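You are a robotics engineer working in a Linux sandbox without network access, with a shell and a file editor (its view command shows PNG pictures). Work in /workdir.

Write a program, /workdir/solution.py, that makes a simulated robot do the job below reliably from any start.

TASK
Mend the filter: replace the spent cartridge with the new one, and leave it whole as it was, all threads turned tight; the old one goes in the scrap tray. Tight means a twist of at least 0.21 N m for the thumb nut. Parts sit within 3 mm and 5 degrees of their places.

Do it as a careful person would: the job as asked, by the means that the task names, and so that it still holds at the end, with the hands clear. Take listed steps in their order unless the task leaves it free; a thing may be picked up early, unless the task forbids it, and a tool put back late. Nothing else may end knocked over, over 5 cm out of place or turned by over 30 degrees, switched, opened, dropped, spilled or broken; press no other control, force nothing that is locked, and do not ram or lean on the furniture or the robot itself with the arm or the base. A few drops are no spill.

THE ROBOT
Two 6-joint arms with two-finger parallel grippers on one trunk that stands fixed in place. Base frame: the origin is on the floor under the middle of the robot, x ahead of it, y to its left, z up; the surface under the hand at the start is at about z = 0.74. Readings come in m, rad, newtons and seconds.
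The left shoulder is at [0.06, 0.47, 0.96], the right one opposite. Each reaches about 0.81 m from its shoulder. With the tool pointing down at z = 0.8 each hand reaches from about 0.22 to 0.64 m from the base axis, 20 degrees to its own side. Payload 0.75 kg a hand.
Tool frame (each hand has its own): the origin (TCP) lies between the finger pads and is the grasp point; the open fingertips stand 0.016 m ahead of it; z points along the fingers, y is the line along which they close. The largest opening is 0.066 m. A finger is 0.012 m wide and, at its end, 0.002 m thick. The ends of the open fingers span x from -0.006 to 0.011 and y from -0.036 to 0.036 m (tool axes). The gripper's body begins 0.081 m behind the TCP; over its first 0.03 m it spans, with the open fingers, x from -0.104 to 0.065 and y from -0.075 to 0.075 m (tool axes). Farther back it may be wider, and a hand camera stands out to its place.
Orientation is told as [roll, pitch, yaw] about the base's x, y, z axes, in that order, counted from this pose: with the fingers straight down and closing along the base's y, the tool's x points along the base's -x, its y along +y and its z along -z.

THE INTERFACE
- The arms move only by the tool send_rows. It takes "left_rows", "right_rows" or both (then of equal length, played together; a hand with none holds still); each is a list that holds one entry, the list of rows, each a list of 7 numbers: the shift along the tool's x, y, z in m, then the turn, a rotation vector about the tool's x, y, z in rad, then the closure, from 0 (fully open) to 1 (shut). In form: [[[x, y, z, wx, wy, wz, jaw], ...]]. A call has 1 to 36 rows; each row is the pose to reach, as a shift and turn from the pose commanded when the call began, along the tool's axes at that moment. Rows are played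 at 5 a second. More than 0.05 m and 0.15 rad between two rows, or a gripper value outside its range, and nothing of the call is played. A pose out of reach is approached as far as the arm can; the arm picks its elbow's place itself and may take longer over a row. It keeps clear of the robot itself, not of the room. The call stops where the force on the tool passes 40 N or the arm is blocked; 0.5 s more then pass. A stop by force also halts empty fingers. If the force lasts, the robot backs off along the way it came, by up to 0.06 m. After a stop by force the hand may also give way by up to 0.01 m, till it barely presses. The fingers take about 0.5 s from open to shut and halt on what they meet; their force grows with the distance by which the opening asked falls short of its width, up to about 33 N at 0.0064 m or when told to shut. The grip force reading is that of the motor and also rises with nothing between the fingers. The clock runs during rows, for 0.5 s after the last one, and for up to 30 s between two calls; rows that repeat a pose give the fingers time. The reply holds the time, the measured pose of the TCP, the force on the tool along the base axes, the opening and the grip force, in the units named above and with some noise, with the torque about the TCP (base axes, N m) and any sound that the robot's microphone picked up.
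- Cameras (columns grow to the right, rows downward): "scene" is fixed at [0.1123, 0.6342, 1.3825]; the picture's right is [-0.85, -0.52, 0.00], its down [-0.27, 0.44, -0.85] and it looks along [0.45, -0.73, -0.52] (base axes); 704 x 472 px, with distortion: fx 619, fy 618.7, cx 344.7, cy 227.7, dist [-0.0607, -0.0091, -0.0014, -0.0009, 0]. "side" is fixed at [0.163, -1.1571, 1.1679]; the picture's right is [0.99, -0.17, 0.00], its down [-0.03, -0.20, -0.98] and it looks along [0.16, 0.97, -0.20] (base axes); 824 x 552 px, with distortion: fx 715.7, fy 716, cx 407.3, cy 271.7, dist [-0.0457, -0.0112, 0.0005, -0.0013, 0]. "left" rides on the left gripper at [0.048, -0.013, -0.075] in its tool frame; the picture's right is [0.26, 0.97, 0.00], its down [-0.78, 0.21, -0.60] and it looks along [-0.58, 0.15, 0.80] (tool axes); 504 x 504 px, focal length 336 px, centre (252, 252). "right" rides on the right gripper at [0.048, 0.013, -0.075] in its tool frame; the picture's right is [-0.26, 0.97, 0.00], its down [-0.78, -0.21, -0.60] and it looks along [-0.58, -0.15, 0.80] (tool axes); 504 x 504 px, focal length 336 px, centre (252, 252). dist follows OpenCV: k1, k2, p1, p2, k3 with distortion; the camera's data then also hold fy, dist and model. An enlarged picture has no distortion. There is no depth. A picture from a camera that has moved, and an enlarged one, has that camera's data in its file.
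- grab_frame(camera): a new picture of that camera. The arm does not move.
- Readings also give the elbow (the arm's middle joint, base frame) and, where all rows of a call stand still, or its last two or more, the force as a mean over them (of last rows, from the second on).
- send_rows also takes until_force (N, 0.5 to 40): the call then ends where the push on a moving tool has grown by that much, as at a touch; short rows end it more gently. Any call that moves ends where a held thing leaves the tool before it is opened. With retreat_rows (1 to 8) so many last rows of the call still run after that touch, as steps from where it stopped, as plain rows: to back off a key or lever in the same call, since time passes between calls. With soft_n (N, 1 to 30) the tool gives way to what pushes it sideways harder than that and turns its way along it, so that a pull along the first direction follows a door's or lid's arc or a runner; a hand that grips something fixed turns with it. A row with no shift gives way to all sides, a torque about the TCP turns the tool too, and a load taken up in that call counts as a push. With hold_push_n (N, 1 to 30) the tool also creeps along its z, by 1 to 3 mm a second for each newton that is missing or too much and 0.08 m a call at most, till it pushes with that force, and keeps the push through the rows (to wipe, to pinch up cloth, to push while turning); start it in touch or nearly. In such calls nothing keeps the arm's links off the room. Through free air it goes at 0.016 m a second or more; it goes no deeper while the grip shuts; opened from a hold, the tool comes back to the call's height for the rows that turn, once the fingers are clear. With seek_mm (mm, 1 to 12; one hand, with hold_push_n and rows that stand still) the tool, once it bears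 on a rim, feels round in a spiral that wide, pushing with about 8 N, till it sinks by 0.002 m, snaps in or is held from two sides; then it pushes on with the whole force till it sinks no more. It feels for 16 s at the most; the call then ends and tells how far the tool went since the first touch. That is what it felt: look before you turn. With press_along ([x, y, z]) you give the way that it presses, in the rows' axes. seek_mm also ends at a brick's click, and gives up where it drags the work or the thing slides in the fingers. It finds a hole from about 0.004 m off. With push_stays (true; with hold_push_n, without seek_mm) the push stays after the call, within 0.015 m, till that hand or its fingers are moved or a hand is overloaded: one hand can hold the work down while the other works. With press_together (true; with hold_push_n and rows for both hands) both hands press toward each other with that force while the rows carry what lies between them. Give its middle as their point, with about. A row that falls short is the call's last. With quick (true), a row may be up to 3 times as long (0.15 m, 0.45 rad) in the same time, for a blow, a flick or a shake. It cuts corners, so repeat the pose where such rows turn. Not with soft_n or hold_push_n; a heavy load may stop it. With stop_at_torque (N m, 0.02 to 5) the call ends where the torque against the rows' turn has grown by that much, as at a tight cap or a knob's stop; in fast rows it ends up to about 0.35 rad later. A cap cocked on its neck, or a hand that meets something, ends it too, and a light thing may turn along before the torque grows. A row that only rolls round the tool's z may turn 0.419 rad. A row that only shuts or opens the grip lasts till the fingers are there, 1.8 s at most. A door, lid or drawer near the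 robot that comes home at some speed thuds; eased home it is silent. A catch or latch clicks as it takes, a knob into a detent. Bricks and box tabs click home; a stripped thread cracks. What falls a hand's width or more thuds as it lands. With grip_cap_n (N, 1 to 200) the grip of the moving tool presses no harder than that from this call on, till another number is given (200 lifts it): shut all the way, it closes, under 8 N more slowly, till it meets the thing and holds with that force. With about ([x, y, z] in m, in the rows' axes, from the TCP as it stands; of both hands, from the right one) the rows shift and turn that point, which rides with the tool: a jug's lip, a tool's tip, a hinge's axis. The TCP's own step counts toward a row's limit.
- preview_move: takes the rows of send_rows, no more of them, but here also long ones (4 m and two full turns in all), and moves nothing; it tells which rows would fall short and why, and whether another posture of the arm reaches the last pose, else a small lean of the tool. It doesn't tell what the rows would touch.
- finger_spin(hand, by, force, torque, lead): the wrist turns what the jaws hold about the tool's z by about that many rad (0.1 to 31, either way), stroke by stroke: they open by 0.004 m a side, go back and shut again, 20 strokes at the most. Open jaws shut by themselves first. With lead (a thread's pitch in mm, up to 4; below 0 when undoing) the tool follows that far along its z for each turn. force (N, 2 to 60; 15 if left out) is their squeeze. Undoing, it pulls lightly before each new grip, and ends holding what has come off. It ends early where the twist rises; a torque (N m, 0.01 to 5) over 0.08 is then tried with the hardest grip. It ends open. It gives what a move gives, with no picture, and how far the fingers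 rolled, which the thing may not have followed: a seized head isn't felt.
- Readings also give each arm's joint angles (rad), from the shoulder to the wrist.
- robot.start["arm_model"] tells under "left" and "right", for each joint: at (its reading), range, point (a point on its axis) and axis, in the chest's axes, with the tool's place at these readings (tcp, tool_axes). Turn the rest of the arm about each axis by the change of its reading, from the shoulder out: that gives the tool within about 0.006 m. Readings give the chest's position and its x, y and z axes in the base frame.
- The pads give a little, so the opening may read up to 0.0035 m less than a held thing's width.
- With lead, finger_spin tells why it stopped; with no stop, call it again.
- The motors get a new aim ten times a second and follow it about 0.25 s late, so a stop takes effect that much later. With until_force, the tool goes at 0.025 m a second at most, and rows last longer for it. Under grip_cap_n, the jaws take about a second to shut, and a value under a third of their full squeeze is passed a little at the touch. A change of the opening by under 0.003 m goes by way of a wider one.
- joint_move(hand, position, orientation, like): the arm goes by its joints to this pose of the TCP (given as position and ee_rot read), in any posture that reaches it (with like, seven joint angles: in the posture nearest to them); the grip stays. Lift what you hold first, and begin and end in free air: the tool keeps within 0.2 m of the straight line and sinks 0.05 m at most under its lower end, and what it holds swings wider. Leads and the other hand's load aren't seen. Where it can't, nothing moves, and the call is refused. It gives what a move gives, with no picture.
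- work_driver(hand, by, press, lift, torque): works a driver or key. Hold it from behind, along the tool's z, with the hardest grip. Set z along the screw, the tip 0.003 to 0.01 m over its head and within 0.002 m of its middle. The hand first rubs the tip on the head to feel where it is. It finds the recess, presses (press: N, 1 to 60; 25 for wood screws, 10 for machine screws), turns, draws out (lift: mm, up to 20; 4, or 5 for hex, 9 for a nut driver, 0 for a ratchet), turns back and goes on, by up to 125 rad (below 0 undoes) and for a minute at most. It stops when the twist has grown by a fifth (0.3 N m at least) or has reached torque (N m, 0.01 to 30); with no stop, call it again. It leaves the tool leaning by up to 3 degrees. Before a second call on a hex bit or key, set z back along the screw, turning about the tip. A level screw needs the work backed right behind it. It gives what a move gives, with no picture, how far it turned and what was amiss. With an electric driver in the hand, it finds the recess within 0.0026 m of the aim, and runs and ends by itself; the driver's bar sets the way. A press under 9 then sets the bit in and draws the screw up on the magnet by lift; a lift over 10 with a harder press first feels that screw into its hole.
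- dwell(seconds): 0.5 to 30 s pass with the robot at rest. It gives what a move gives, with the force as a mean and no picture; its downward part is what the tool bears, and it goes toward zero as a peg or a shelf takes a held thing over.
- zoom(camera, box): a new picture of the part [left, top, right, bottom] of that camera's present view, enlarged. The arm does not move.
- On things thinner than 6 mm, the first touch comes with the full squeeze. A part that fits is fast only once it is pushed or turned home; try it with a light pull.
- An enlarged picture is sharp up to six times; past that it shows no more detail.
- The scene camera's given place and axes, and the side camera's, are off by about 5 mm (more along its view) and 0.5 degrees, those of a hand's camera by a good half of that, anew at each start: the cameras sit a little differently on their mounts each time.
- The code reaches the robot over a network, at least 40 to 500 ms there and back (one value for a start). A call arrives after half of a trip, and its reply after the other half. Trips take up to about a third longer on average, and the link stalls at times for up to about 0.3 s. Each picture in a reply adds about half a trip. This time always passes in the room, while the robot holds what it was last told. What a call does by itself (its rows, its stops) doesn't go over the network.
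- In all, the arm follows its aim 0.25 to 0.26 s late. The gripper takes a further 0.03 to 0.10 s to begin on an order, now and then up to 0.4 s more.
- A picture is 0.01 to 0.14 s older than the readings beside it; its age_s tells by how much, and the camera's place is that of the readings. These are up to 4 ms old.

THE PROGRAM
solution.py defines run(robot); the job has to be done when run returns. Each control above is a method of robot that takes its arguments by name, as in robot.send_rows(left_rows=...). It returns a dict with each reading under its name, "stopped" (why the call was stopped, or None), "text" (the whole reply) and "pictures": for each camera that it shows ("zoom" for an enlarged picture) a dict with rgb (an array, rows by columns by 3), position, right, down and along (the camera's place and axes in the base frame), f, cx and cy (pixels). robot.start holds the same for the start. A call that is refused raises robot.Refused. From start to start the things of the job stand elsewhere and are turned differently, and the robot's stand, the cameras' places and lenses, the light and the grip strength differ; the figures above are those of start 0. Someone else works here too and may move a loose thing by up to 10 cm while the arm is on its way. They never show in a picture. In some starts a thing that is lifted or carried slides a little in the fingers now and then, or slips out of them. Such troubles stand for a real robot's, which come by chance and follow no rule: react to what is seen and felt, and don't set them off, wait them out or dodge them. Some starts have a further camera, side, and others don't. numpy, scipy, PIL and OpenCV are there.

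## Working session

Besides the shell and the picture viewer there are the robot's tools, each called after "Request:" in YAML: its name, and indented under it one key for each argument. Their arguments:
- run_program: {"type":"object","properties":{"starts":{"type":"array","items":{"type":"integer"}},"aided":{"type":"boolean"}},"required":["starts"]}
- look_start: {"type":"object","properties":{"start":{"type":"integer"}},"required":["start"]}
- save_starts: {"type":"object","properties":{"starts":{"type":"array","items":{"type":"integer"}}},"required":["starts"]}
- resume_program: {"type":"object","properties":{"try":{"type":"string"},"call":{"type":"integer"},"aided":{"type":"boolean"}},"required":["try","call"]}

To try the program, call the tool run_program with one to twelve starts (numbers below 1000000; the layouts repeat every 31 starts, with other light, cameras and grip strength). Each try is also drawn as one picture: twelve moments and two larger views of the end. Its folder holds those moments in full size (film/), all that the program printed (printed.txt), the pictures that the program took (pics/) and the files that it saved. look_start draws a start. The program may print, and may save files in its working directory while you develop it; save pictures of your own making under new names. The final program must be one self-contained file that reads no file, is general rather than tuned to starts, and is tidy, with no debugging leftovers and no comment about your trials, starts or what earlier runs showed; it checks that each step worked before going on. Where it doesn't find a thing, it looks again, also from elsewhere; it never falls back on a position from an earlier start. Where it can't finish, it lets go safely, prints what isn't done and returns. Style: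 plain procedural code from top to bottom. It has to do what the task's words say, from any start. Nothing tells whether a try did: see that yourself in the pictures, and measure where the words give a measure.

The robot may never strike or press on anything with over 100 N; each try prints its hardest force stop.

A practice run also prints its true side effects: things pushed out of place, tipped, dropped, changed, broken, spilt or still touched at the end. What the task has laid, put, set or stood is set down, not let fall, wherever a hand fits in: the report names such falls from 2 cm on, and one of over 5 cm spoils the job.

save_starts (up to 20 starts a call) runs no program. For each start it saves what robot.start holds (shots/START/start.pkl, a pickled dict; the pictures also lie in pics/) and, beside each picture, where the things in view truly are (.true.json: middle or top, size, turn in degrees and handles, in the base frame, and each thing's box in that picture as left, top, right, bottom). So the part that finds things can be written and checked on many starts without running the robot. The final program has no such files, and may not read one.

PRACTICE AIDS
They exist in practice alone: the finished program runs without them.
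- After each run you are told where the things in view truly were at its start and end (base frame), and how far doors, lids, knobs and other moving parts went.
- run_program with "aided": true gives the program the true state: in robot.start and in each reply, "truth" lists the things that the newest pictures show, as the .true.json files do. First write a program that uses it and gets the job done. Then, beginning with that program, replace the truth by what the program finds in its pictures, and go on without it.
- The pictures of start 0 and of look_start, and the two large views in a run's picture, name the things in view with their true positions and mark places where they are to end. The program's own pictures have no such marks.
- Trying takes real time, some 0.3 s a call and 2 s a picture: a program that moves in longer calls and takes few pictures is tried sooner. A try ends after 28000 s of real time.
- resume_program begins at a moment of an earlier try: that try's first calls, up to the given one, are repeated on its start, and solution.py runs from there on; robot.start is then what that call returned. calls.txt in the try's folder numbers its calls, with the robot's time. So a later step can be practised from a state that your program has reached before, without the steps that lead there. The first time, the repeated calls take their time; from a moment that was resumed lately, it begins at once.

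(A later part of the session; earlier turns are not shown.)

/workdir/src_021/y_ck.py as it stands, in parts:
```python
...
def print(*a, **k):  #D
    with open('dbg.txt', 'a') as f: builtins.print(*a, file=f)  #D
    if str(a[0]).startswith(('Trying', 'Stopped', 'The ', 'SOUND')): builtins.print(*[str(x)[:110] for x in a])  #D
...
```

```bash
cd /workdir && cat src/e_look.py src/f_plan.py
```

```text
# ---------------------------------------------------------------- looking

# Doubt about an arm's six joint offsets and its shift, before and after it has first seen the filter.
FIRST_DOUBT = np.array([0.012, 0.012, 0.012, 0.03, 0.03, 0.045, 0.015, 0.015, 0.003])
LATER_DOUBT = np.array([0.003, 0.003, 0.003, 0.008, 0.008, 0.008, 0.002, 0.002, 0.002])


def calibrate_mount(S, hand):
    """Finds from the open fingers how the camera really sits on the hand."""
    arm = S[hand]
    picture = prepare(S['robot'].grab_frame(camera=hand)['pictures'][hand])
    T, match, _ = fit(picture, arm['read'], finger_shape(), np.diag([0.003] * 3 + [0.002] * 3), tries=4)
    print('mount', hand, mm(between(arm['read'], T)), round(match, 2))  #D
    if match > arm.get('mount match', 0.4):
        arm['mount'], arm['mount match'] = inverse(T) @ arm['read'], match
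    return match


def mask(picture, corners):
    """Rules out what lies behind the hull of some points, given in the camera's frame."""
    hull = cv2.convexHull(np.clip(project(picture, corners), -3e4, 3e4).astype(np.int32))
    cv2.fillConvexPoly(picture['masked'], hull, 1)
    cv2.polylines(picture['masked'], [hull], True, 1, 5)


def photo(S, hand):
    """A picture from a hand, with the camera's corrected pose and the fingers masked."""
    arm = S[hand]
    picture = prepare(S['robot'].grab_frame(camera=hand)['pictures'][hand])
    picture['on tool'] = arm['mount'] @ inverse(forward(arm, arm['q'])[0]) @ picture['pose']
    picture['pose'] = true_pose(arm) @ picture['on tool']
    for side in (1, -1):
        corners = (FINGER_HULL + [0, (arm['width'] - OPENING) / 2, 0]) * [1, side, 1]
        mask(picture, apply(inverse(picture['on tool']), corners))
    return picture


def mask_load(S, hand, picture):
    """The picture with the part that the hand holds, if any, masked too."""
    name = S[hand]['holds']
    if name:
        corners = np.vstack([ring(SHAPES[name]['radius'] + 0.003, z, 16) for z in (0, SHAPES[name]['height'])])
        mask(picture, apply(inverse(picture['pose']) @ S['at'][name], corners))
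    return picture


def covers(S, *ignored):
    """What may hide an edge: the solids of all known things but the ignored ones."""
    return [(T, SHAPES[name]['solids']) for name, T in S['at'].items() if name not in ignored]


def locate_hand(S, hand, picture, doubt=LATER_DOUBT):
    """Corrects the arm's error from where the filter shows in its picture. Tells whether it did."""
    arm, base = S[hand], S['at']['base']

    def apparent(error):
        return picture['pose'] @ inverse(true_pose(arm, error=error) @ picture['on tool']) @ base

    A = np.stack([between(base, apparent(arm['error'] + e)) / 1e-5 for e in 1e-5 * np.eye(9)], 1) * doubt
    T, match, count = fit(picture, base, assembled(S['mounted']), np.linalg.cholesky(A @ A.T),
                          covers(S, 'base', *S['mounted']), tries=5 if doubt is FIRST_DOUBT else 2)
    before = true_pose(arm)  #D
    good = match > 0.33 and count > 100
    if good:
        for _ in range(3):
            arm['error'] = arm['error'] + doubt * (np.linalg.pinv(A) @ between(apparent(arm['error']), T))
        picture['pose'] = true_pose(arm) @ picture['on tool']
    print('  hand', hand, 'fix', mm(miss(true_pose(arm), before)), 'match %.2f' % match, count); show(S, picture, 'locate')  #D
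    return good


def outlook(arm, angle):
    """A pose high over the table, turned by angle from straight ahead toward the robot's middle."""
    shoulder = arm['points'][1]
    ahead = np.array([np.cos(angle), -np.sign(shoulder[1]) * np.sin(angle), 0])
    return tool_pose(arm, shoulder * [1, 1, 0] + 0.3 * ahead + UP * (TABLE + 0.29), -0.15)


def sight(S, hand, tilt, doubt=LATER_DOUBT):
    """Brings an empty hand to a view of the filter and corrects the arm's error there."""
    arm, foot = S[hand], S['at']['base'][:3, 3]
    ahead = turn(UP * heading(arm, foot))[:, 0]
    for back, height in ((0.04, 0.2), (0.09, 0.24), (0.14, 0.22)):
        back += 0.05 * (doubt is FIRST_DOUBT) + 0.9 * height * np.tan(min(tilt, 0.7))
        travel(S, hand, tool_pose(arm, foot - back * ahead + UP * height, min(tilt, 0.7)))
        if locate_hand(S, hand, photo(S, hand), doubt):
            return
    raise Unfinished('the %s hand cannot make out the filter' % hand)


def spot_filter(S, picture):
    """Takes the filter's place from a picture, if it shows there."""
    spread = np.diag([0.008, 0.008, 0.004, 0.025, 0.025, 0.15])
    fits = [fit(picture, pose(place, turn(UP * yaw)), assembled(S['mounted']), spread, tries=1)
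            for place, _ in candidates(picture, SHAPES['base']['patches'], count=2) for yaw in np.arange(-1.2, 1.8, 0.4)]
    T, match, count = max(fits, key=lambda result: result[1] * result[2], default=(None, 0, 0))
    print('filter', T if T is None else mm(T[:3, 3]), round(match, 2), count)  #D
    if match < 0.38 or count < 200:
        return False
    eye, ray = picture['pose'][:3, 3], T[:3, 3] - picture['pose'][:3, 3]
    S['at']['base'] = upright(pose(eye + ray * (TABLE - eye[2]) / ray[2], T[:3, :3]))
    for name, z in S['mounted'].items():
        S['at'][name] = shifted(S['at']['base'], UP * z)
    return True


def find_filter(S):
    pictures = S['robot'].start['pictures']
    if any(spot_filter(S, prepare(pictures[camera])) for camera in ('scene', 'side') if camera in pictures):
        return
    for hand in HANDS:
        for angle in (0.6, 1.0, 0.2):
            travel(S, hand, outlook(S[hand], angle))
            if spot_filter(S, photo(S, hand)):
                return
        park(S, hand)
    raise Unfinished('the filter was not found')


def measure(S, picture, name, expected, doubt):
    """The pose of a part that is within about doubt of where it is expected, and its match."""
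    height, standing = SHAPES[name]['height'], lean(expected) < 0.01
    if standing:
        spread = pivoted([doubt, doubt, 0.003], [0.015, 0.015], 0.0)
    else:
        spread = pivoted([0.8 * doubt, doubt, doubt], [min(1.8 * doubt / height, 0.2)] * 2, height / 2)
    T, match, count = fit(picture, expected, shape_seen(picture, name, expected), spread, covers(S, name), tries=2)
    print('  see', name, mm(miss(T, expected))[:5], 'match %.2f' % match, count, 'lean %.2f low %.3f' % (lean(T), lowest(name, T) - TABLE))  #D
    if standing:
        likely, T = abs(T[2, 3] - expected[2, 3]) < 0.012 and lean(T) < 0.1, pose(T[:3, 3])
    else:
        likely = lowest(name, T) > TABLE - 0.055 * np.linalg.norm((picture['pose'] - T)[:3, 3])
    return (T, match) if likely and match > 0.36 and count > 40 else (None, 0.0)


def measure_tray(S, picture, place):
    """The pose of the tray that stands near a place, and its match."""
    spread = np.diag([0.008, 0.008, 0.002, 0.01, 0.01, 0.15])
    fits = [fit(picture, pose(place, turn(UP * yaw)), SHAPES['tray'], spread, covers(S), tries=1)
            for yaw in np.arange(8) * np.pi / 8]
    T, match, count = max(fits, key=lambda result: result[1] * result[2])
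    print('  tray fit', mm(T[:3, 3]), 'yaw %.2f match %.2f' % (np.arctan2(T[1, 0], T[0, 0]), match), count)  #D
    return upright(T), match * min(count / 120, 1)


def nut_posture(S, picture, place, angles=(0.0, 0.72, np.pi / 2, np.pi)):
    """The pose of the nut that rests on a place, leant by about one of the angles, and its match."""
    finds = []
    for angle in angles:
        free = np.sin(angle) > 0.01
        spread = pivoted([0.004] * 3, [0.25 if free else 0.02, 0.1 if free else 0.02], SHAPES['nut']['height'] / 2)
        for yaw in np.arange(8 if free else 1) * np.pi / 4:
            T, match, count = fit(picture, resting('nut', place, angle, yaw), all_round('nut'), spread,
                                  covers(S, 'nut'), tries=2)
            if match > 0.38:
                merit = (match - 0.3) * count - 1500 * abs(lowest('nut', T) - place[2])
                finds.append((merit, T if angle else pose(T[:3, 3]), match))
    print('  posture', [(int(m), round(float(lean(T)), 2), round(float(k), 2)) for m, T, k in sorted(finds, key=lambda f: -f[0])[:4]])  #D
    return max(finds, key=lambda found: found[0], default=(0, None, 0.0))[1:]


def identify(S, picture, name, place):
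    """The pose of a thing whose colours show at a place on the table, and the match of its outline."""
    if name == 'tray':
        return measure_tray(S, picture, place)
    if name == 'nut':
        return pose(place), nut_posture(S, picture, place)[1]
    return measure(S, picture, name, pose(place), 0.006)


def open_ground(S, margin):
    """The cells in reach on which a thing may rest.

    They lie at the filter, in the tray, or by no more than a margin off the ground that has been seen bare.
    """
    labels = cv2.connectedComponents(S['bare'].astype(np.uint8))[1]
    table = labels == np.bincount(labels[S['bare']], minlength=1).argmax()
    allowed = depth_in(~table) - depth_in(table) < margin
    for other in {'base', 'tray'} & set(S['at']):
        allowed |= distances(S['at'][other][:3, 3]) < 0.11
    span = np.minimum(*(distances(S[hand]['points'][1]) for hand in HANDS))
    return allowed & (distances(S['at']['base'][:3, 3]) > 0.045) & (span < 0.68)


def in_sight(S, picture, name):
    """The cells over which the middle of a standing thing would not be hidden by another."""
    points = GRID.reshape(-1, 3) + UP * SHAPES[name]['height'] / 2
    behind = [hidden(apply(inverse(T), points), apply(inverse(T), picture['pose'][:3, 3]), solids)
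              for T, solids in covers(S, name)]
    return ~np.any(behind, 0).reshape(GRID.shape[:2])


def spot_thing(S, pictures, name):
    """Takes the place of a thing that stands on the table from the picture that shows it best."""
    shape, finds = SHAPES[name], []
    least_score, least_match = {'tray': (0.75, 0.3), 'nut': (0.8, 0.42)}.get(name, (0.5, 0.47))
    # Other small black things lie on the table, so the nut is sought only where it has been bare.
    ground = open_ground(S, -0.012 if name == 'nut' else shape['radius'] + 0.012)
    for picture in pictures:
        allowed = ground & (in_sight(S, picture, name) | (name == 'tray'))
        for place, score in candidates(picture, shape['patches'], allowed, apart=max(shape['radius'], 0.035)):
            print('  candidate', name, mm(place), round(score, 2))  #D
            if score > least_score:
                T, match = identify(S, picture, name, place)
                finds += [(match * score, T)] * int(match > least_match)
    if finds:
        S['at'][name] = at_height(max(finds, key=lambda found: found[0])[1], TABLE)
    return bool(finds)


def can_lie(S, name, T, ground):
    """Whether a long part at T has its middle over the ground and stays out of the filter's body."""
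    core = apply(inverse(S['at']['base']) @ T, column(0, SHAPES[name]['height']))
    radius, _, top = np.array(SHAPES['base']['solids'][0]) + SHAPES[name]['radius'] - 0.012
    return (ground[distances(middle(name, T)) < GRID_STEP].any()
            and not np.any((np.hypot(core[:, 0], core[:, 1]) < radius) & (core[:, 2] < top)))


def spot_fallen(S, pictures, name):
    """Takes the pose of a long part that lies on its side from the picture that shows it best."""
    ground, finds = open_ground(S, 0.0), []
    for picture in pictures if 'colours' in SHAPES[name] else ():
        guesses = [(score, resting(name, place, np.pi / 2, yaw)) for yaw in np.arange(16) * np.pi / 8
                   for place, score in candidates(picture, lying_patches(name, yaw), ground, 2)]
        for score, guess in sorted(guesses, key=lambda guess: -guess[0])[:8]:
            T, match = measure(S, picture, name, guess, 0.008)
            if match * score > 0.35 and can_lie(S, name, T, ground):
                sunk, ray = max(TABLE - lowest(name, T), 0), picture['pose'][:3, 3] - middle(name, T)
                finds.append((match * score - 4 * sunk, shifted(T, ray * sunk / ray[2])))
    print('  fallen', [(round(m, 2), mm(middle(name, T))) for m, T in sorted(finds, key=lambda f: -f[0])[:3]])  #D
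    if finds:
        S['at'][name] = max(finds, key=lambda found: found[0])[1]
    return bool(finds)


def survey(S, hand, angles=(1.0, 0.6, 0.2)):
    """Looks over a hand's side of the table and returns the pictures.

    It notes where the table is clear now, and where it has ever been seen bare.
    """
    pictures = []
    for angle in angles:
        travel(S, hand, outlook(S[hand], angle))
        pictures.append(mask_load(S, hand, photo(S, hand)))
        show(S, pictures[-1], 'survey')  #D
    shares = np.max([on_grid(p, colour_maps(p)['table'], 0, -1.0) for p in pictures], 0)
    S['clear'] = np.where(shares < 0, S['clear'], shares > 0.5)
    S['bare'] = S['bare'] | S['clear']
    return pictures


def find(S, hand, name):
    """Finds a thing on the table anew, with this hand's camera or else with the other's too."""
    for angles in ((1.0, 0.6, 0.2), (0.0, 0.4, 0.8, 1.2)):
        pictures = survey(S, hand, angles)
        if spot_thing(S, pictures, name):
            return
        park(S, hand)
        more = survey(S, OTHER[hand], angles)
        park(S, OTHER[hand])
        if spot_thing(S, more, name) or spot_fallen(S, pictures + more, name):
            return
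    raise Unfinished('the %s was not found' % NAMES[name])


def park(S, hand):
    travel(S, hand, outlook(S[hand], 0.5))


def ground_is(picture, place, colour, radius):
    """Whether all that a picture shows of the ground round a place has the colour."""
    shares = on_grid(picture, colour_maps(picture)[colour], 0, -1.0)
    shares = shares[(distances(place) < radius) & (shares >= 0)]
    print('  ground', colour, len(shares), round(float(shares.mean()), 2) if len(shares) else None)  #D
    return np.sum(shares < 0.5) <= 3 + 0.1 * len(shares)


# ---------------------------------------------------------------- choosing grips and places
#
# A grip's tilt is the angle between the fingers and the part's axis. Its roll is the angle
# by which the hand is turned about the vertical from the direction of its arm.

PAD_AHEAD = 0.007       # from the TCP to the middle of the pads
CARRY = 0.170           # height of a carried part's foot over the table
MOST_ROLL = 2.85
NO_ROOM = 6             # hindrance from which on a hand would run into something
TRUNK_FRONT = 0.15      # a hand near the table has to stay ahead of this


def hand_points():
    """Points on the outside of the open hand and in the way of its closing fingers, in the tool's frame."""
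    x, y, z = np.linspace(-0.104, 0.068, 14), np.linspace(-0.075, 0.075, 13), np.linspace(-0.19, -0.078, 8)
    body = [np.stack(np.meshgrid(*face), -1).reshape(-1, 3) for face in ((x, y, z[-1:]), (x[[0, -1]], y, z))]
    tip = np.array([[-0.004, 0.033, 0.008], [0.009, 0.04, 0.008]])
    root = np.array([[-0.026, 0.075, -0.05], [0.024, 0.062, -0.05]])
    finger = np.vstack([tip + share * (root - tip) for share in np.linspace(0, 1, 7)])
    finger = np.vstack([finger, [0.002, 0.02, 0.008], [0.002, 0.027, 0.008]])
    return np.vstack([*body, finger, finger * [1, -1, 1]])


HAND_POINTS = hand_points()


def reliefs(S, *ignored):
    """How high all but the ignored parts reach over each cell: as they are, and widened by one and by two cells."""
    # What stands on ground that never was bare is taken to be low, but behind the filter to rise steeply.
    depth = GRID[..., 0]
    front = np.maximum.accumulate(np.where(S['bare'], depth, S['at']['base'][0, 3] + 0.09))
    heights = np.where(S['bare'], 0, np.clip(2.5 * (depth - front), 0.028, 0.26))
    heights[depth < TRUNK_FRONT] = 0.21
    for other in ('tray', 'base'):
        for *reach, height in SHAPES[other]['slabs']:
            heights[(np.abs(apply(inverse(S['at'][other]), GRID)[..., :2]) < reach).all(2)] = height
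    for other in set(S['at']) - set(ignored):
        T = S['at'][other]
        for radius, low, high in SHAPES[other]['solids']:
            for point in apply(T, column(low, high)):
                top = point[2] + radius * np.sin(lean(T)) - TABLE
                heights = np.maximum(heights, top * (distances(point) < max(radius, 0.008)))
    return [TABLE + cv2.dilate(heights, np.ones((size, size), np.uint8)) for size in (1, 3, 5)]


def hindrance(arm, T, heights):
    """How badly the open hand fits in at a pose, and its arm reaches there; 0 means with ease."""
    points = apply(T, HAND_POINTS)
    cells = np.clip(np.rint((points - GRID[0, 0])[:, :2] / GRID_STEP).astype(int), 0, np.array(GRID.shape[:2]) - 1)
    inside = [0.008 + np.max(level[cells[:, 0], cells[:, 1]] - points[:, 2]) for level in heights]
    wrist = stretch(arm, T)
    return (np.clip(inside, 0, [0.05, 0.02, 0.02]) @ [200, 50, 20] + 100 * max(wrist - REACH, 0.16 - wrist, 0)
            + 10 * max(STRAIGHT + 0.1 - wrist_bend(arm, T), 0))


def grasp_pose(arm, name, T, tilt, roll=0.0):
    """The tool's pose round a part at T. A part that is not on end decides the roll itself."""
    pad = apply(T, UP * SHAPES[name]['pad'])
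    pad[2] = max(pad[2], TABLE + 0.012)
    if np.sin(lean(T)) > 0.15:
        roll += np.angle(complex(*T[:2, 2]) * np.exp(-1j * (heading(arm, pad) + roll)))
    facing = turn(UP * (heading(arm, pad) + np.clip(roll, -MOST_ROLL, MOST_ROLL)))
    slant = np.clip(tilt - lean(T), *SHAPES[name]['tilts'])
    return pose(pad, facing @ turn([0, -slant, 0]) @ DOWN) @ pose([0, 0, -PAD_AHEAD])


def approach(arm, name, T, tilt, roll=0.0, away=0.0):
    """The grasp pose as far as the arm reaches it, drawn back and up by away."""
    tool = grasp_pose(arm, name, T, tilt, roll)
    return shifted(within_reach(arm, tool, apply(tool, UP * PAD_AHEAD)) @ pose([0, 0, -away]), UP * away)


def grip_tilt(arm):
    return (np.arctan2(arm['grip'][2, 0], -arm['grip'][2, 2]) + 1) % (2 * np.pi) - 1


def release_lean(name, tilt):
    """How a part in a grip is set down: upright or nearly if the hand can lean so far, else on its side."""
    excess = tilt - SHAPES[name]['tilts'][1]
    return max(excess, 0.0 if excess < 0.25 else np.pi / 2)


def holding(arm, place):
    """The tool's pose that has the held part rest on a place, as far as the arm reaches."""
    T = resting(arm['holds'], place, arm['lean']) @ inverse(arm['grip'])
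    for _ in range(2):
        yaw = heading(arm, T[:3, 3]) + arm['roll'] - np.arctan2(-T[0, 1], T[1, 1])
        T = pose(place, turn(UP * yaw)) @ pose(-place) @ T
    return within_reach(arm, T, place)


def own_hand(S, name):
    """The hand that is nearer to where a part belongs."""
    place = S['at']['tray' if name == 'spent' else 'base'][:3, 3]
    return min(HANDS, key=lambda hand: gap(S[hand]['points'][1], place))


def working_tilt(S, hand, name):
    """The tilt that a hand needs to carry a part over the rod, or a loose spent cartridge over the tray."""
    place = S['at']['tray' if name == 'spent' and name not in S['mounted'] else 'base'][:3, 3]
    top = place + UP * (CARRY + SHAPES[name]['pad'] + PAD_AHEAD)
    return 0.0 if name == 'nut' else max(least_tilt(S[hand], top), 0.15)


def suits(S, hand, name, tilt):
    """Whether a part in such a grip can go straight to where it belongs."""
    if name in ('nut', 'spent'):
        return hand == own_hand(S, name) and (name == 'spent' or abs(tilt) < 0.12)
    return -0.12 < tilt - working_tilt(S, hand, name) < 0.35


def best_grip(S, name, *ignored):
    """The cheapest way to take a loose part: its cost, the hand, the part's pose, the tilt and the roll."""
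    postures = [S['at'][name]]
    if name in ('new', 'spent') and lean(postures[0]) > 0.5:
        postures.append(postures[0] @ pose(UP * SHAPES[name]['height'], turn([np.pi, 0, 0])))
    heights, choices = reliefs(S, name, *ignored), []
    for hand, T in product(HANDS, postures):
        arm, wanted, slants = S[hand], working_tilt(S, hand, name), np.arange(*SHAPES[name]['tilts'], 0.15)
        if np.sin(lean(T)) > 0.15:
            rolls = [np.angle(complex(*T[:2, 2]) * np.exp(-1j * heading(arm, T[:3, 3])))]
        else:
            slants, rolls = [wanted, *slants], np.linspace(-MOST_ROLL, MOST_ROLL, 19)
        for tilt in lean(T) + np.array(slants):
            release = release_lean(name, tilt)
            cost = (wanted + abs(tilt - release - wanted) + 0.1 * gap(arm['points'][1], T[:3, 3])
                    + 1.5 * (not suits(S, hand, name, tilt)) + 1.5 * release * (name != 'spent'))
            for roll in rolls:
                trouble = hindrance(arm, grasp_pose(arm, name, T, tilt, roll), heights)
                choices.append((cost + 0.25 * abs(roll) + trouble + 100 * (trouble > NO_ROOM), hand, T, tilt, roll))
    return min(choices, key=lambda choice: choice[0])


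def choose_grip(S, name):
    """The hand, tilt and roll with which a part is held, or else is best taken."""
    for hand in HANDS:
        if S[hand]['holds'] == name:
            return hand, grip_tilt(S[hand]), 0.0
    if name in S['mounted']:
        return own_hand(S, name), working_tilt(S, own_hand(S, name), name), 0.0
    cost, hand, S['at'][name], tilt, roll = best_grip(S, name)
    print('grip', name, hand, 'cost %.2f tilt %.2f roll %.2f lean %.2f' % (cost, tilt, roll, lean(S['at'][name])), mm(middle(name, S['at'][name]) - S['at']['base'][:3, 3]))  #D
    if cost > 100:
        raise Unfinished('no hand can get at the %s' % NAMES[name])
    return hand, tilt, roll


def side_step(S, name):
    """How far beside a lying part's middle the hand comes down, so that a finger parts it from what it has rolled against."""
    T = S['at'][name]
    across, pad = np.cross(UP, T[:3, 2]), apply(T, UP * SHAPES[name]['pad'])
    near = GRID[(reliefs(S, name)[0] > TABLE + 0.015) & (distances(pad) < 0.05)]
    side = np.sign(np.sum((pad - near) @ across)) * (name != 'nut' and lean(T) > 1)
    return side * across * (OPENING / 2 - SHAPES[name]['radius'] + 0.002)


def free_spot(S, hand):
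    """A bare place for the held part, not behind the filter, with room to set it down and to take it again."""
    arm, foot = S[hand], S['at']['base'][:3, 3]
    name, lying = arm['holds'], arm['lean'] > 1
    taker = own_hand(S, name) if name in ('nut', 'spent') else hand
    room = depth_in(cv2.morphologyEx(S['clear'].astype(np.uint8), cv2.MORPH_CLOSE, np.ones((3, 3), np.uint8)))
    span, depth = distances(arm['points'][1]), GRID[..., 0]
    margins = [room - 0.05 - 0.2 * lying * SHAPES[name]['height'], span - 0.28, 3 * (0.57 - span), foot[0] + 0.015 - depth]
    margins += [distances(middle(other, T)) - (0.07 if 'nut' in (name, other) else 0.12)
                for other, T in S['at'].items() if other != name and other not in S['mounted']]
    score = (np.minimum(np.min(margins, 0), 0.015) + 0.05 * (depth - distances(foot)))[::2, ::2].ravel()
    heights, places, best = reliefs(S, name), GRID[::2, ::2].reshape(-1, 3), (-np.inf, None)
    for k in np.argsort(-score):
        if score[k] < best[0] or room[::2, ::2].ravel()[k] < 0.03:
            continue
        T = resting(name, places[k], np.pi / 2 * lying, heading(arm, places[k]))
        again = grasp_pose(S[taker], name, T, 0.0 if lying else working_tilt(S, taker, name))
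        trouble = hindrance(arm, holding(arm, places[k]), heights) + 0.5 * hindrance(S[taker], again, heights)
        best = max(best, (score[k] - 0.015 * trouble, k, trouble))
    if best[0] < -0.08:
        raise Unfinished('there is no free place on the table')
    print('spot', name, mm(places[best[1]] - foot), 'margins', mm([m[::2, ::2].ravel()[best[1]] for m in margins]), 'trouble %.2f' % best[2]); LOG.append(dict(kind='bare', hand=hand, bare=S['clear'].copy(), all=S['bare'].copy(), spot=places[best[1]], things={k: v.copy() for k, v in S['at'].items()}))  #D
    return places[best[1]]
```

```bash
cd /workdir && cat src/g_job.py src/y_ck.py src/z_dbg.py; cat mk.sh rep.sh vw.py lib.py
```

```text
# ---------------------------------------------------------------- the job

def take_turn(S, hand):
    """Gets the other hand out of the way."""
    if S['working'] == OTHER[hand]:
        park(S, OTHER[hand])
    S['working'] = hand


def look_round(S):
    """Finds the filter, corrects both arms' errors by it, and finds the tray and the new cartridge."""
    for hand in HANDS:
        swing(S, hand, backward(S[hand], outlook(S[hand], 0.5), S[hand]['q']))
        calibrate_mount(S, hand)
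    find_filter(S)
    first, pictures = own_hand(S, 'nut'), []
    for hand in (OTHER[first], first):
        take_turn(S, hand)
        sight(S, hand, 0.05, FIRST_DOUBT)
        calibrate_mount(S, hand)
        locate_hand(S, hand, photo(S, hand))
        print(mm(S[hand]['error']))  #D
        pictures += survey(S, hand)
    for name in ('tray', 'new'):
        if not spot_thing(S, pictures, name):
            find(S, first, name)
    print({k: mm(T[:3, 3]) for k, T in S['at'].items()})  #D


def put_aside(S, name):
    """Takes a part from where it is and sets it on a free place of the table."""
    hand, tilt, roll = choose_grip(S, name)
    take_turn(S, hand)
    pictures = survey(S, hand)
    if name != 'new' and 'new' not in S['mounted']:
        spot_thing(S, pictures, 'new')
    if not S[hand]['holds']:
        if name not in S['mounted']:
            S['clear'] |= S['bare'] & (distances(middle(name, S['at'][name])) < 0.08)
        pick(S, hand, name, tilt, roll)
    set_down(S, hand, free_spot(S, hand), 'table')
    if name == 'nut' and S[hand]['lean'] > 0:
        examine_nut(S)


def fetch(S, name):
    """Gets a part into a grip that suits its task, if need be by setting it down between. Returns the hand."""
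    for _ in range(6):
        hand, tilt, roll = choose_grip(S, name)
        take_turn(S, hand)
        if not suits(S, hand, name, tilt):
            put_aside(S, name)
        elif not S[hand]['holds']:
            pick(S, hand, name, tilt, roll)
        else:
            return hand
    raise Unfinished('the %s cannot be gripped the right way' % NAMES[name])


def make_room(S, name):
    """Sets aside any other part that is in a hand, or that keeps the hands from this one."""
    held = {S[hand]['holds'] for hand in HANDS}
    loose = set(SEAT) - set(S['mounted']) - held
    for other in sorted(held - {name, None}):
        put_aside(S, other)
    for other in sorted(loose - {name, 'spent'}):
        if name in loose and best_grip(S, name)[0] > max(6, best_grip(S, name, other)[0] + 3):
            put_aside(S, other)


def in_tray(S, name):
    """Whether a part rests with both its ends over the tray."""
    ends = apply(inverse(S['at']['tray']) @ S['at'][name], column(0, SHAPES[name]['height']))
    print('  tray', mm(ends[[0, -1]]))  #D
    return (np.abs(ends[:, :2]) < SHAPES['tray']['slabs'][0][:2]).all() and ends[:, 2].min() < 0.04


def scrap(S, name):
    """Sets a part in the middle of the tray; one that has to lie is laid along it."""
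    hand = own_hand(S, name)
    take_turn(S, hand)
    for _ in range(3):
        find(S, hand, 'tray')
        if not S[hand]['holds'] and in_tray(S, name):
            return
        arm, tray = S[fetch(S, name)], S['at']['tray']
        if arm['lean'] > 1:
            arm['roll'] = np.arctan(np.tan(yaw_of(tray) - heading(arm, tray[:3, 3])))
        set_down(S, hand, tray[:3, 3] + UP * 0.004, 'ruddy')
    raise Unfinished('the %s does not stay in the tray' % NAMES[name])


def fit_part(S, name):
    hand = fetch(S, name)
    put_on(S, hand)
    seat(S, hand)


def fit_nut(S, name):
    hand, base = own_hand(S, name), S['at']['base']
    if name in S['mounted']:
        take_turn(S, hand)
        reach_for_nut(S, hand)
        shut_on(S, hand, name)
    else:
        put_on(S, fetch(S, name))
        mark(S, 'nut_on')  #D
        S['nut height'] = THREAD_TOP
    S[hand]['holds'], S['lost'] = None, name
    reached = screw(S, hand)
    take_hold(S, hand, name, shifted(base, UP * SEAT[name]))
    foot = let_go(S, hand)
    print('  seated nut', mm(foot - base[:3, 3]))  #D
    mount(S, name, SEAT[name])
    if foot[2] - TABLE - SEAT[name] > 0.005:
        S['nut height'] = THREAD_TOP
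        unscrew(S, hand)
        raise Mishap('the thumb nut jammed above the bell')
    print('The thumb nut was tightened with %.2f N m.' % reached)


def examine_nut(S):
    """Looks from close by which way up the nut rests on the table."""
    hand, tilt, roll = choose_grip(S, 'nut')
    take_turn(S, hand)
    come_near(S, hand, 'nut', tilt, roll)
    picture = photo(S, hand)
    T, _ = nut_posture(S, picture, np.r_[middle('nut', S['at']['nut'])[:2], TABLE])
    show(S, picture, 'examine')  #D
    if T is None:
        S['lost'] = 'nut'
        raise Mishap('the thumb nut is not where it was')
    S['at']['nut'] = T
    tell(S, 'nut')  #D


def look_on_filter(S, hand, name):
    """Tells whether a lost part sits on the filter, and notes it there."""
    axis = S['at']['base'][:3, 3]
    S['mounted'].pop(name, None)
    sight(S, hand, 0.15)
    picture = photo(S, hand)
    if name == 'nut':
        top = UP * (SEAT[name] + 0.004)
        places = candidates(picture, [(colour, points + top) for colour, points in SHAPES[name]['patches']],
                            distances(axis) < 0.035, 1)
        print('  on top', places)  #D
        finds = [nut_posture(S, picture, place + top, (0.0, 0.35, 0.65, np.pi / 2, np.pi))
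                 for place, score in places if score > 0.8]
    else:
        heights = [SEAT[name] + 0.003] + [z for z in LEDGES.get(name, ()) if z < 0.1]
        finds = [measure(S, picture, name, pose(axis + UP * z), 0.003) for z in heights]
    seen, _ = max(finds, key=lambda found: found[1], default=(None, 0.0))
    show(S, picture, 'on rod?')  #D
    if seen is None or name != 'nut' and gap(seen[:3, 3], axis) > 0.012:
        return False
    S['at'][name] = seen
    tell(S, name)  #D
    if lean(seen) < 0.15 and gap(seen[:3, 3], axis) < 0.012:
        mount(S, name, max(seen[2, 3] - TABLE, SEAT[name]))
    return True


def recover(S):
    """After a mishap: gets the working hand into free air and looks for a part that is lost."""
    hand = S['working']
    arm = S[hand]
    show(S, photo(S, hand), 'mishap'); print('   truth', [(t['name'], t.get('centre'), t.get('tilt')) for t in S['reply'].get('truth', []) if t['name'] in NAMES.values()])  #D
    if arm['holds'] and has_hold(arm, arm['holds']):
        lift(S, hand)
        if arm['astray']:
            travel(S, hand, shifted(true_pose(arm), UP * 0.03))
        return
    S['lost'], arm['holds'] = arm['holds'] or S['lost'], None
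    set_jaw(S, hand, OPENING)
    if S['lost'] and not look_on_filter(S, hand, S['lost']):
        find(S, hand, S['lost'])
        if S['lost'] == 'nut':
            examine_nut(S)
    S['lost'] = None


def attempt(S, step, *names):
    """Carries out a step, and after a mishap takes it up again from the state that it finds."""
    for tries in range(8):
        try:
            if tries:
                recover(S)
            for name in names:
                make_room(S, name)
            return step(S, *names)
        except (Mishap, S['robot'].Refused) as mishap:
            print('Trying again:', mishap)
    raise Unfinished('it kept going wrong')


def clear_hands(S):
    """Stands a part that is still held on the table, and draws both hands back."""
    for hand in sorted(HANDS, key=lambda h: h != S['working']):
        try:
            if S[hand]['holds']:
                recover(S)
                survey(S, hand)
                set_down(S, hand, free_spot(S, hand), 'table')
            set_jaw(S, hand, OPENING)
            park(S, hand)
        except (Mishap, Unfinished, S['robot'].Refused) as trouble:
            print('The %s hand could not be cleared: %s.' % (hand, trouble))


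STEPS = [('find the things', look_round), ('take the thumb nut off', put_aside, 'nut'),
         ('take the bell off', put_aside, 'bell'), ('put the spent cartridge in the scrap tray', scrap, 'spent'),
         ('fit the new cartridge', fit_part, 'new'), ('put the bell on', fit_part, 'bell'),
         ('screw the thumb nut tight', fit_nut, 'nut')]


def run(robot):
    robot = Counter(robot)  #D
    S = {'robot': robot, 'at': {}, 'clear': False, 'bare': False, 'working': 'left', 'lost': None, 'nut height': SEAT['nut'],
         'mounted': {name: SEAT[name] for name in ('spent', 'bell', 'nut')}}
    S.update({hand: make_arm(robot.start, hand) for hand in HANDS})
    note(S, robot.start)
    for number, (_, *step) in enumerate(STEPS):
        try:
            attempt(S, *step)
            mark(S, 'step%d' % number)  #D
        except Unfinished as trouble:
            print('Stopped: %s. Not done: %s.' % (trouble, ', '.join(words for words, *_ in STEPS[number:])))
            break
    clear_hands(S)
run_ = run  #D
def run(robot):  #D
    try: run_(robot)  #D
    finally: pickle.dump(LOG, open('log.pkl', 'wb'))  #D
import os, builtins  #D
def print(*a, **k):  #D
    with open('dbg.txt', 'a') as f: builtins.print(*a, file=f)  #D
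    if str(a[0]).startswith(('Trying', 'Stopped', 'The ', 'SOUND')): builtins.print(*[str(x)[:110] for x in a])  #D
class Counter:  #D
    def __init__(self, robot): self.robot, self.calls, self.start, self.Refused, self.t = robot, 0, robot.start, robot.Refused, 0  #D
    def __getattr__(self, name):  #D
        def call(**k):  #D
            self.calls += 1  #D
            r = getattr(self.robot, name)(**k)  #D
            self.t = r.get('time', self.t)  #D
            for t in r.get('truth', []):  #D
                if t['name'] in ('new cartridge', 'scrap tray', 'filter bell', 'thumb nut', 'spent cartridge', 'leaflet'):  #D
                    LOG.append(dict(kind='truth', t=self.t, call=self.calls, name=t['name'], centre=t['centre'], tilt=t.get('tilt'), yaw=t.get('yaw')))  #D
            return r  #D
        return call  #D
def mark(S, name):  #D
    print('== mark', name, 'call', S['robot'].calls, 't', S['reply']['time'])  #D
    pickle.dump(({k: v for k, v in S.items() if k not in ('robot', 'reply')}, S['robot'].calls), open('ck_%s.pkl' % name, 'wb'))  #D
def restore(robot, folder, name):  #D
    S, calls = pickle.load(open('/workdir/runs/%s/ck_%s.pkl' % (folder, name), 'rb'))  #D
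    S['robot'] = robot; robot.calls = calls; S['reply'] = robot.start  #D
    return S  #D
LOG = []  #D
def show(S, picture, name):  #D
    im = picture['rgb'][:, :, ::-1].copy()  #D
    im = cv2.resize(im, None, fx=1.5, fy=1.5, interpolation=cv2.INTER_CUBIC)  #D
    for k, uv in enumerate(picture.get('marks', [])):  #D
        for u, v in uv: cv2.circle(im, (int(((u + .5) * 1.5 - .5) * 16), int(((v + .5) * 1.5 - .5) * 16)), 14, [(0, 255, 255), (255, 0, 255), (0, 0, 255)][k % 3], -1, cv2.LINE_AA, 4)  #D
    S['n'] = S.get('n', 0) + 1  #D
    cv2.putText(im, '%d %s' % (S['n'], name), (5, 20), 0, 0.7, (0, 0, 255), 2)  #D
    cv2.imwrite('d%03d.jpg' % S['n'], im)  #D
    LOG.append(dict(kind='pic', n=S['n'], name=name, pic={k: (cv2.imencode('.png', v)[1] if k in ('rgb', 'masked') else v) for k, v in picture.items() if k not in ('image', 'marks')}, things={k: v.copy() for k, v in S['at'].items()}))  #D
def truth(S, name):  #D
    for t in S['reply'].get('truth', []):  #D
        if t['name'] == name: return t['centre'], 'yaw', t['yaw'], 'tilt', t['tilt']  #D
def mm(x): return np.round(np.array(x) * 1000, 1).tolist()  #D
def tell(S, name):  #D
    t = truth(S, NAMES[name])  #D
    if t and 'base' in S['at']:  #D
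        S['true base'] = S.get('true base', [x['centre'] for x in S['robot'].start.get('truth', []) if x['name'] == 'filter bell'][:1] or [[0, 0]])  #D
        mine = apply(S['at'][name], UP * SHAPES[name]['height'] / 2) - S['at']['base'][:3, 3]  #D
        true = np.array(t[0]) - np.r_[S['true base'][0][:2], TABLE]  #D
        print('      TRUE', name, mm(true), 'yaw', t[2], 'tilt', t[4], 'mine-true', mm(mine - true), 't', S['reply']['time'], flush=True)  #D
#!/bin/bash
cd /workdir; cat src/a_head.py src/y_ck.py src/z_dbg.py src/b_arm.py src/c_see.py src/d_shapes.py src/e_look.py src/f_plan.py src/f_hand.py src/g_job.py "$@" > solution.py; python3 -m py_compile solution.py
#!/bin/bash
# key lines of a run: rep.sh 021_start3
grep -E "^(grip|spot|Trying|Stopped|The |SOUND|STOP|== mark|  posture|  fallen|  down|  tray)|Error|line [0-9]" /workdir/runs/$1/dbg.txt | sed 's/margins.*trouble/tr/; s/np.float64//g' | cut -c1-${2:-150}
# vw.py run:n run:n ... -> tiles of debug pictures;  vw.py -l run  lists them
import sys,cv2,pickle,numpy as np
if sys.argv[1]=='-l':
    for r in sys.argv[2:]:
        L=pickle.load(open(f'/workdir/runs/{r}/log.pkl','rb')); out=[]; last=None
        for e in L:
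            if e.get('kind')=='pic':
                if e['name']!=last and e['name'] not in('locate','grip'): out.append('%d:%s'%(e['n'],e['name']))
                last=e['name']
        print(r,' '.join(out[-40:]))
else:
    ims=[]
    for a in sys.argv[1:]:
        r,ns=a.split(':')
        for n in ns.split(','): ims.append(cv2.resize(cv2.imread(f'/workdir/runs/{r}/d{int(n):03d}.jpg'),(500,500),interpolation=cv2.INTER_AREA))
    c=4 if len(ims)>3 else len(ims)
    while len(ims)%c: ims.append(ims[0]*0)
    cv2.imwrite('/workdir/v/a.png',np.vstack([np.hstack(ims[k:k+c]) for k in range(0,len(ims),c)]))
import pickle,glob,sys,time
for f in ('a_head','b_arm','c_see','d_shapes','e_look','f_plan','f_hand','z_dbg'): exec(open(f'/workdir/src/{f}.py').read())
np.set_printoptions(precision=3,suppress=True,linewidth=200)
def pics(run):
    out={}
    for e in pickle.load(open(f'/workdir/runs/{run}/log.pkl','rb')):
        if isinstance(e,dict) and e.get('kind')=='pic':
            p=e['pic']
            for k in ('rgb','masked'):
                if p[k].ndim==1 or p[k].shape[1]==1: p[k]=cv2.imdecode(p[k],-1)
            q=prepare(p); q['pose']=p['pose']; q['masked']=p['masked']; q['things']=e['things']; q['name']=e['name']; q['truth']=e.get('truth',[]); out[e['n']]=q
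    return out
def draw(p,items,scale=1.8):
    im=cv2.resize(p['rgb'][:,:,::-1],None,fx=scale,fy=scale,interpolation=cv2.INTER_CUBIC)
    for k,(T,shape) in enumerate(items):
        for u,v in visible_edges(p,T,shape,(),shape['spacing'])[1]:
            cv2.circle(im,(int(((u+.5)*scale-.5)*16),int(((v+.5)*scale-.5)*16)),16,[(0,255,255),(255,0,255),(0,0,255)][k%3],-1,cv2.LINE_AA,4)
    return im
def tile(ims,c=2,name='v/a.png'):
    h=max(i.shape[0] for i in ims); w=max(i.shape[1] for i in ims)
    ims=[cv2.copyMakeBorder(i,0,h-i.shape[0],0,w-i.shape[1],0) for i in ims]
    while len(ims)%c: ims.append(ims[0]*0)
    cv2.imwrite('/workdir/'+name,np.vstack([np.hstack(ims[k:k+c]) for k in range(0,len(ims),c)]))
def tune(p,T,edge,spacing=0.0008,span=(-0.003,0.003),idx=2,solids=()):
    """scan one size of an edge for the best edge strength"""
    res=[]
    for d in np.arange(span[0],span[1],0.0001):
        e=list(edge); e[idx]+=d
        pts,px,n,ch,_=visible_edges(p,T,{'edges':[tuple(e)],'solids':list(solids)},(),spacing)
        if len(pts)<3: continue
        res.append((profiles(p,px,n,ch,0)[:,0].mean(),e[idx]))
    r=np.array(res); pk=[(round(r[i,1]*1e3,1),round(r[i,0])) for i in range(1,len(r)-1) if r[i,0]>r[i-1,0] and r[i,0]>=r[i+1,0] and r[i,0]>4]
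    return pk
```

```bash
cd /workdir && export OPENBLAS_NUM_THREADS=1; grep -nE "  grip spent|TRUE spent|down|ground|Trying" runs/023_start47/dbg.txt | cut -c1-190 | head -50; python3 - <<'E'
import pickle
L=pickle.load(open('/workdir/runs/023_start47/log.pkl','rb'))
print([(e['n'],e['name']) for e in L if e.get('kind')=='pic'][25:70])
E
```

```text
96:  ground table 184 1.0
99:  down [0.8, -0.9, 1.7] low 0.0017 [-2.3   4.8  -0.1  -0.09 -0.08 -0.03]
130:  ground table 6 1.0
133:  down [2.0, -1.7, 1.3] low 0.0011 [ 0.8  -0.3   2.2  -0.04  0.07  0.02]
149:      TRUE spent [0.0, 0.0, 77.0] yaw -90.0 tilt 0 mine-true [-1.6, -1.5, 1.8] t 212.3
150:  grip spent [0.1, -0.2, -0.0, 0.4, -13.5] match 0.37 259 w 0.0454 tilt 0.68
151:      TRUE spent [0.0, -1.0, 197.0] yaw -91.0 tilt 0 mine-true [-2.5, -1.2, 18.1] t 215.8
152:  grip spent [1.3, -1.1, 10.2, -17.7, 11.4] match 0.28 324 w 0.0451 tilt 0.66
153:  grip spent [1.2, -1.1, 10.3, -17.9, 19.8] match 0.27 326 w 0.0451 tilt 0.66
154:      TRUE spent [-2.0, -207.0, 201.0] yaw -107.0 tilt 13 mine-true [-11.4, -7.6, 17.1] t 219.6
155:  ground ruddy 0 None
159:  grip spent [10.0, -0.7, -4.5, -13.3, -111.4] match 0.26 264 w 0.0451 tilt 0.66
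160:  grip spent [4.2, -0.5, 11.6, -6.9, -6.4] match 0.26 337 w 0.0451 tilt 0.66
161:      TRUE spent [-2.0, -205.0, 59.0] yaw -107.0 tilt 12 mine-true [-10.8, -8.8, 17.9] t 223.7
165:  down [12.5, 7.7, 18.5] low 0.0173 [ 0.9  -0.6  11.2  -0.07 -0.11  0.  ]
166:Trying again: the spent cartridge has come down on something
171:  grip spent [0.1, -0.1, 7.3, 7.9, 47.8] match 0.42 314 w 0.0447 tilt 0.66
172:      TRUE spent [4.0, -204.0, 199.0] yaw -108.0 tilt 5 mine-true [-4.1, -3.1, 24.0] t 231.0
176:  grip spent [2.9, -0.1, 1.5, -4.6, -10.9] match 0.41 334 w 0.0448 tilt 0.71
177:      TRUE spent [1.0, -213.0, 193.0] yaw -109.0 tilt 9 mine-true [-5.3, -3.2, 25.9] t 255.6
178:  ground ruddy 0 None
182:  grip spent [-0.1, -0.1, 0.8, -4.3, -6.2] match 0.36 335 w 0.0448 tilt 0.70
183:      TRUE spent [-1.0, -216.0, 54.0] yaw -109.0 tilt 8 mine-true [-3.5, -5.3, 26.6] t 259.6
188:  down [15.4, 11.6, 26.0] low 0.0244 [-2.3  -1.5  17.3   0.09 -0.11  0.  ]
189:Trying again: the spent cartridge has come down on something
194:  grip spent [-7.4, 0.2, -4.2, -2.8, 53.6] match 0.48 196 w 0.0450 tilt 0.69
195:      TRUE spent [7.0, -210.0, 191.0] yaw -109.0 tilt 0 mine-true [-4.2, -2.3, 21.4] t 267.3
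198:  grip spent [0.3, -0.4, -5.1, -4.0, -18.5] match 0.41 253 w 0.0450 tilt 0.75
199:      TRUE spent [-2.0, -217.0, 195.0] yaw -109.0 tilt 1 mine-true [-4.8, -2.5, 16.0] t 292.0
200:  ground ruddy 0 None
204:  grip spent [-0.7, 0.5, 6.6, 6.2, 20.3] match 0.45 200 w 0.0450 tilt 0.73
205:      TRUE spent [-3.0, -218.0, 60.0] yaw -109.0 tilt 2 mine-true [-2.8, -4.3, 23.0] t 295.8
210:  down [11.9, 10.3, 22.3] low 0.0209 [-2.4  -1.9  14.6   0.09 -0.23  0.04]
211:Trying again: the spent cartridge has come down on something
217:  grip spent [-3.5, -0.2, -5.5, -2.7, 52.7] match 0.53 170 w 0.0450 tilt 0.75
218:      TRUE spent [6.0, -209.0, 194.0] yaw -109.0 tilt 0 mine-true [-4.1, -2.6, 16.6] t 304.3
223:  grip spent [2.9, -0.1, 0.8, -3.5, -24.4] match 0.50 266 w 0.0446 tilt 0.80
224:      TRUE spent [-1.0, -215.0, 199.0] yaw -109.0 tilt 3 mine-true [-4.8, -2.7, 17.2] t 328.7
225:  ground ruddy 0 None
230:  grip spent [1.2, 0.2, 1.0, 7.7, -13.9] match 0.48 277 w 0.0446 tilt 0.78
231:      TRUE spent [-1.0, -218.0, 60.0] yaw -109.0 tilt 2 mine-true [-4.2, -2.4, 18.6] t 333.1
235:  down [11.9, 9.4, 18.3] low 0.0171 [-1.6  -1.3  12.6   0.09 -0.25 -0.04]
236:Trying again: the spent cartridge has come down on something
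243:  grip spent [-4.5, 0.0, -3.6, -4.3, 45.3] match 0.61 158 w 0.0446 tilt 0.76
244:      TRUE spent [8.0, -210.0, 201.0] yaw -109.0 tilt 0 mine-true [-4.4, -3.1, 14.3] t 341.2
248:  grip spent [-0.6, -0.1, -3.8, 5.8, 17.9] match 0.48 232 w 0.0446 tilt 0.81
249:      TRUE spent [-2.0, -216.0, 202.0] yaw -109.0 tilt 1 mine-true [-3.6, -2.5, 10.5] t 365.6
250:  ground ruddy 0 None
255:  grip spent [-0.0, 0.3, 2.0, -2.0, -5.7] match 0.61 237 w 0.0446 tilt 0.83
256:      TRUE spent [-2.0, -216.0, 67.0] yaw -109.0 tilt 0 mine-true [-4.6, -3.1, 12.7] t 370.0
[(26, 'bell'), (27, 'grip'), (28, 'grip'), (29, 'grip'), (30, 'left bell'), (31, 'survey'), (32, 'survey'), (33, 'survey'), (34, 'locate'), (35, 'spent'), (36, 'spent'), (37, 'spent'), (38, 'grip'), (39, 'grip'), (40, 'grip'), (41, 'mishap'), (42, 'grip'), (43, 'survey'), (44, 'survey'), (45, 'survey'), (46, 'survey'), (47, 'survey'), (48, 'survey'), (49, 'grip'), (50, 'grip'), (51, 'mishap'), (52, 'grip'), (53, 'survey'), (54, 'survey'), (55, 'survey'), (56, 'survey'), (57, 'survey'), (58, 'survey'), (59, 'grip'), (60, 'grip'), (61, 'mishap'), (62, 'grip'), (63, 'survey'), (64, 'survey'), (65, 'survey'), (66, 'survey'), (67, 'survey'), (68, 'survey'), (69, 'grip'), (70, 'grip')]
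```

```bash
cd /workdir && python3 vw.py 023_start47:37,38,39,40,42,49,50,59
```

```text
(no output)
```

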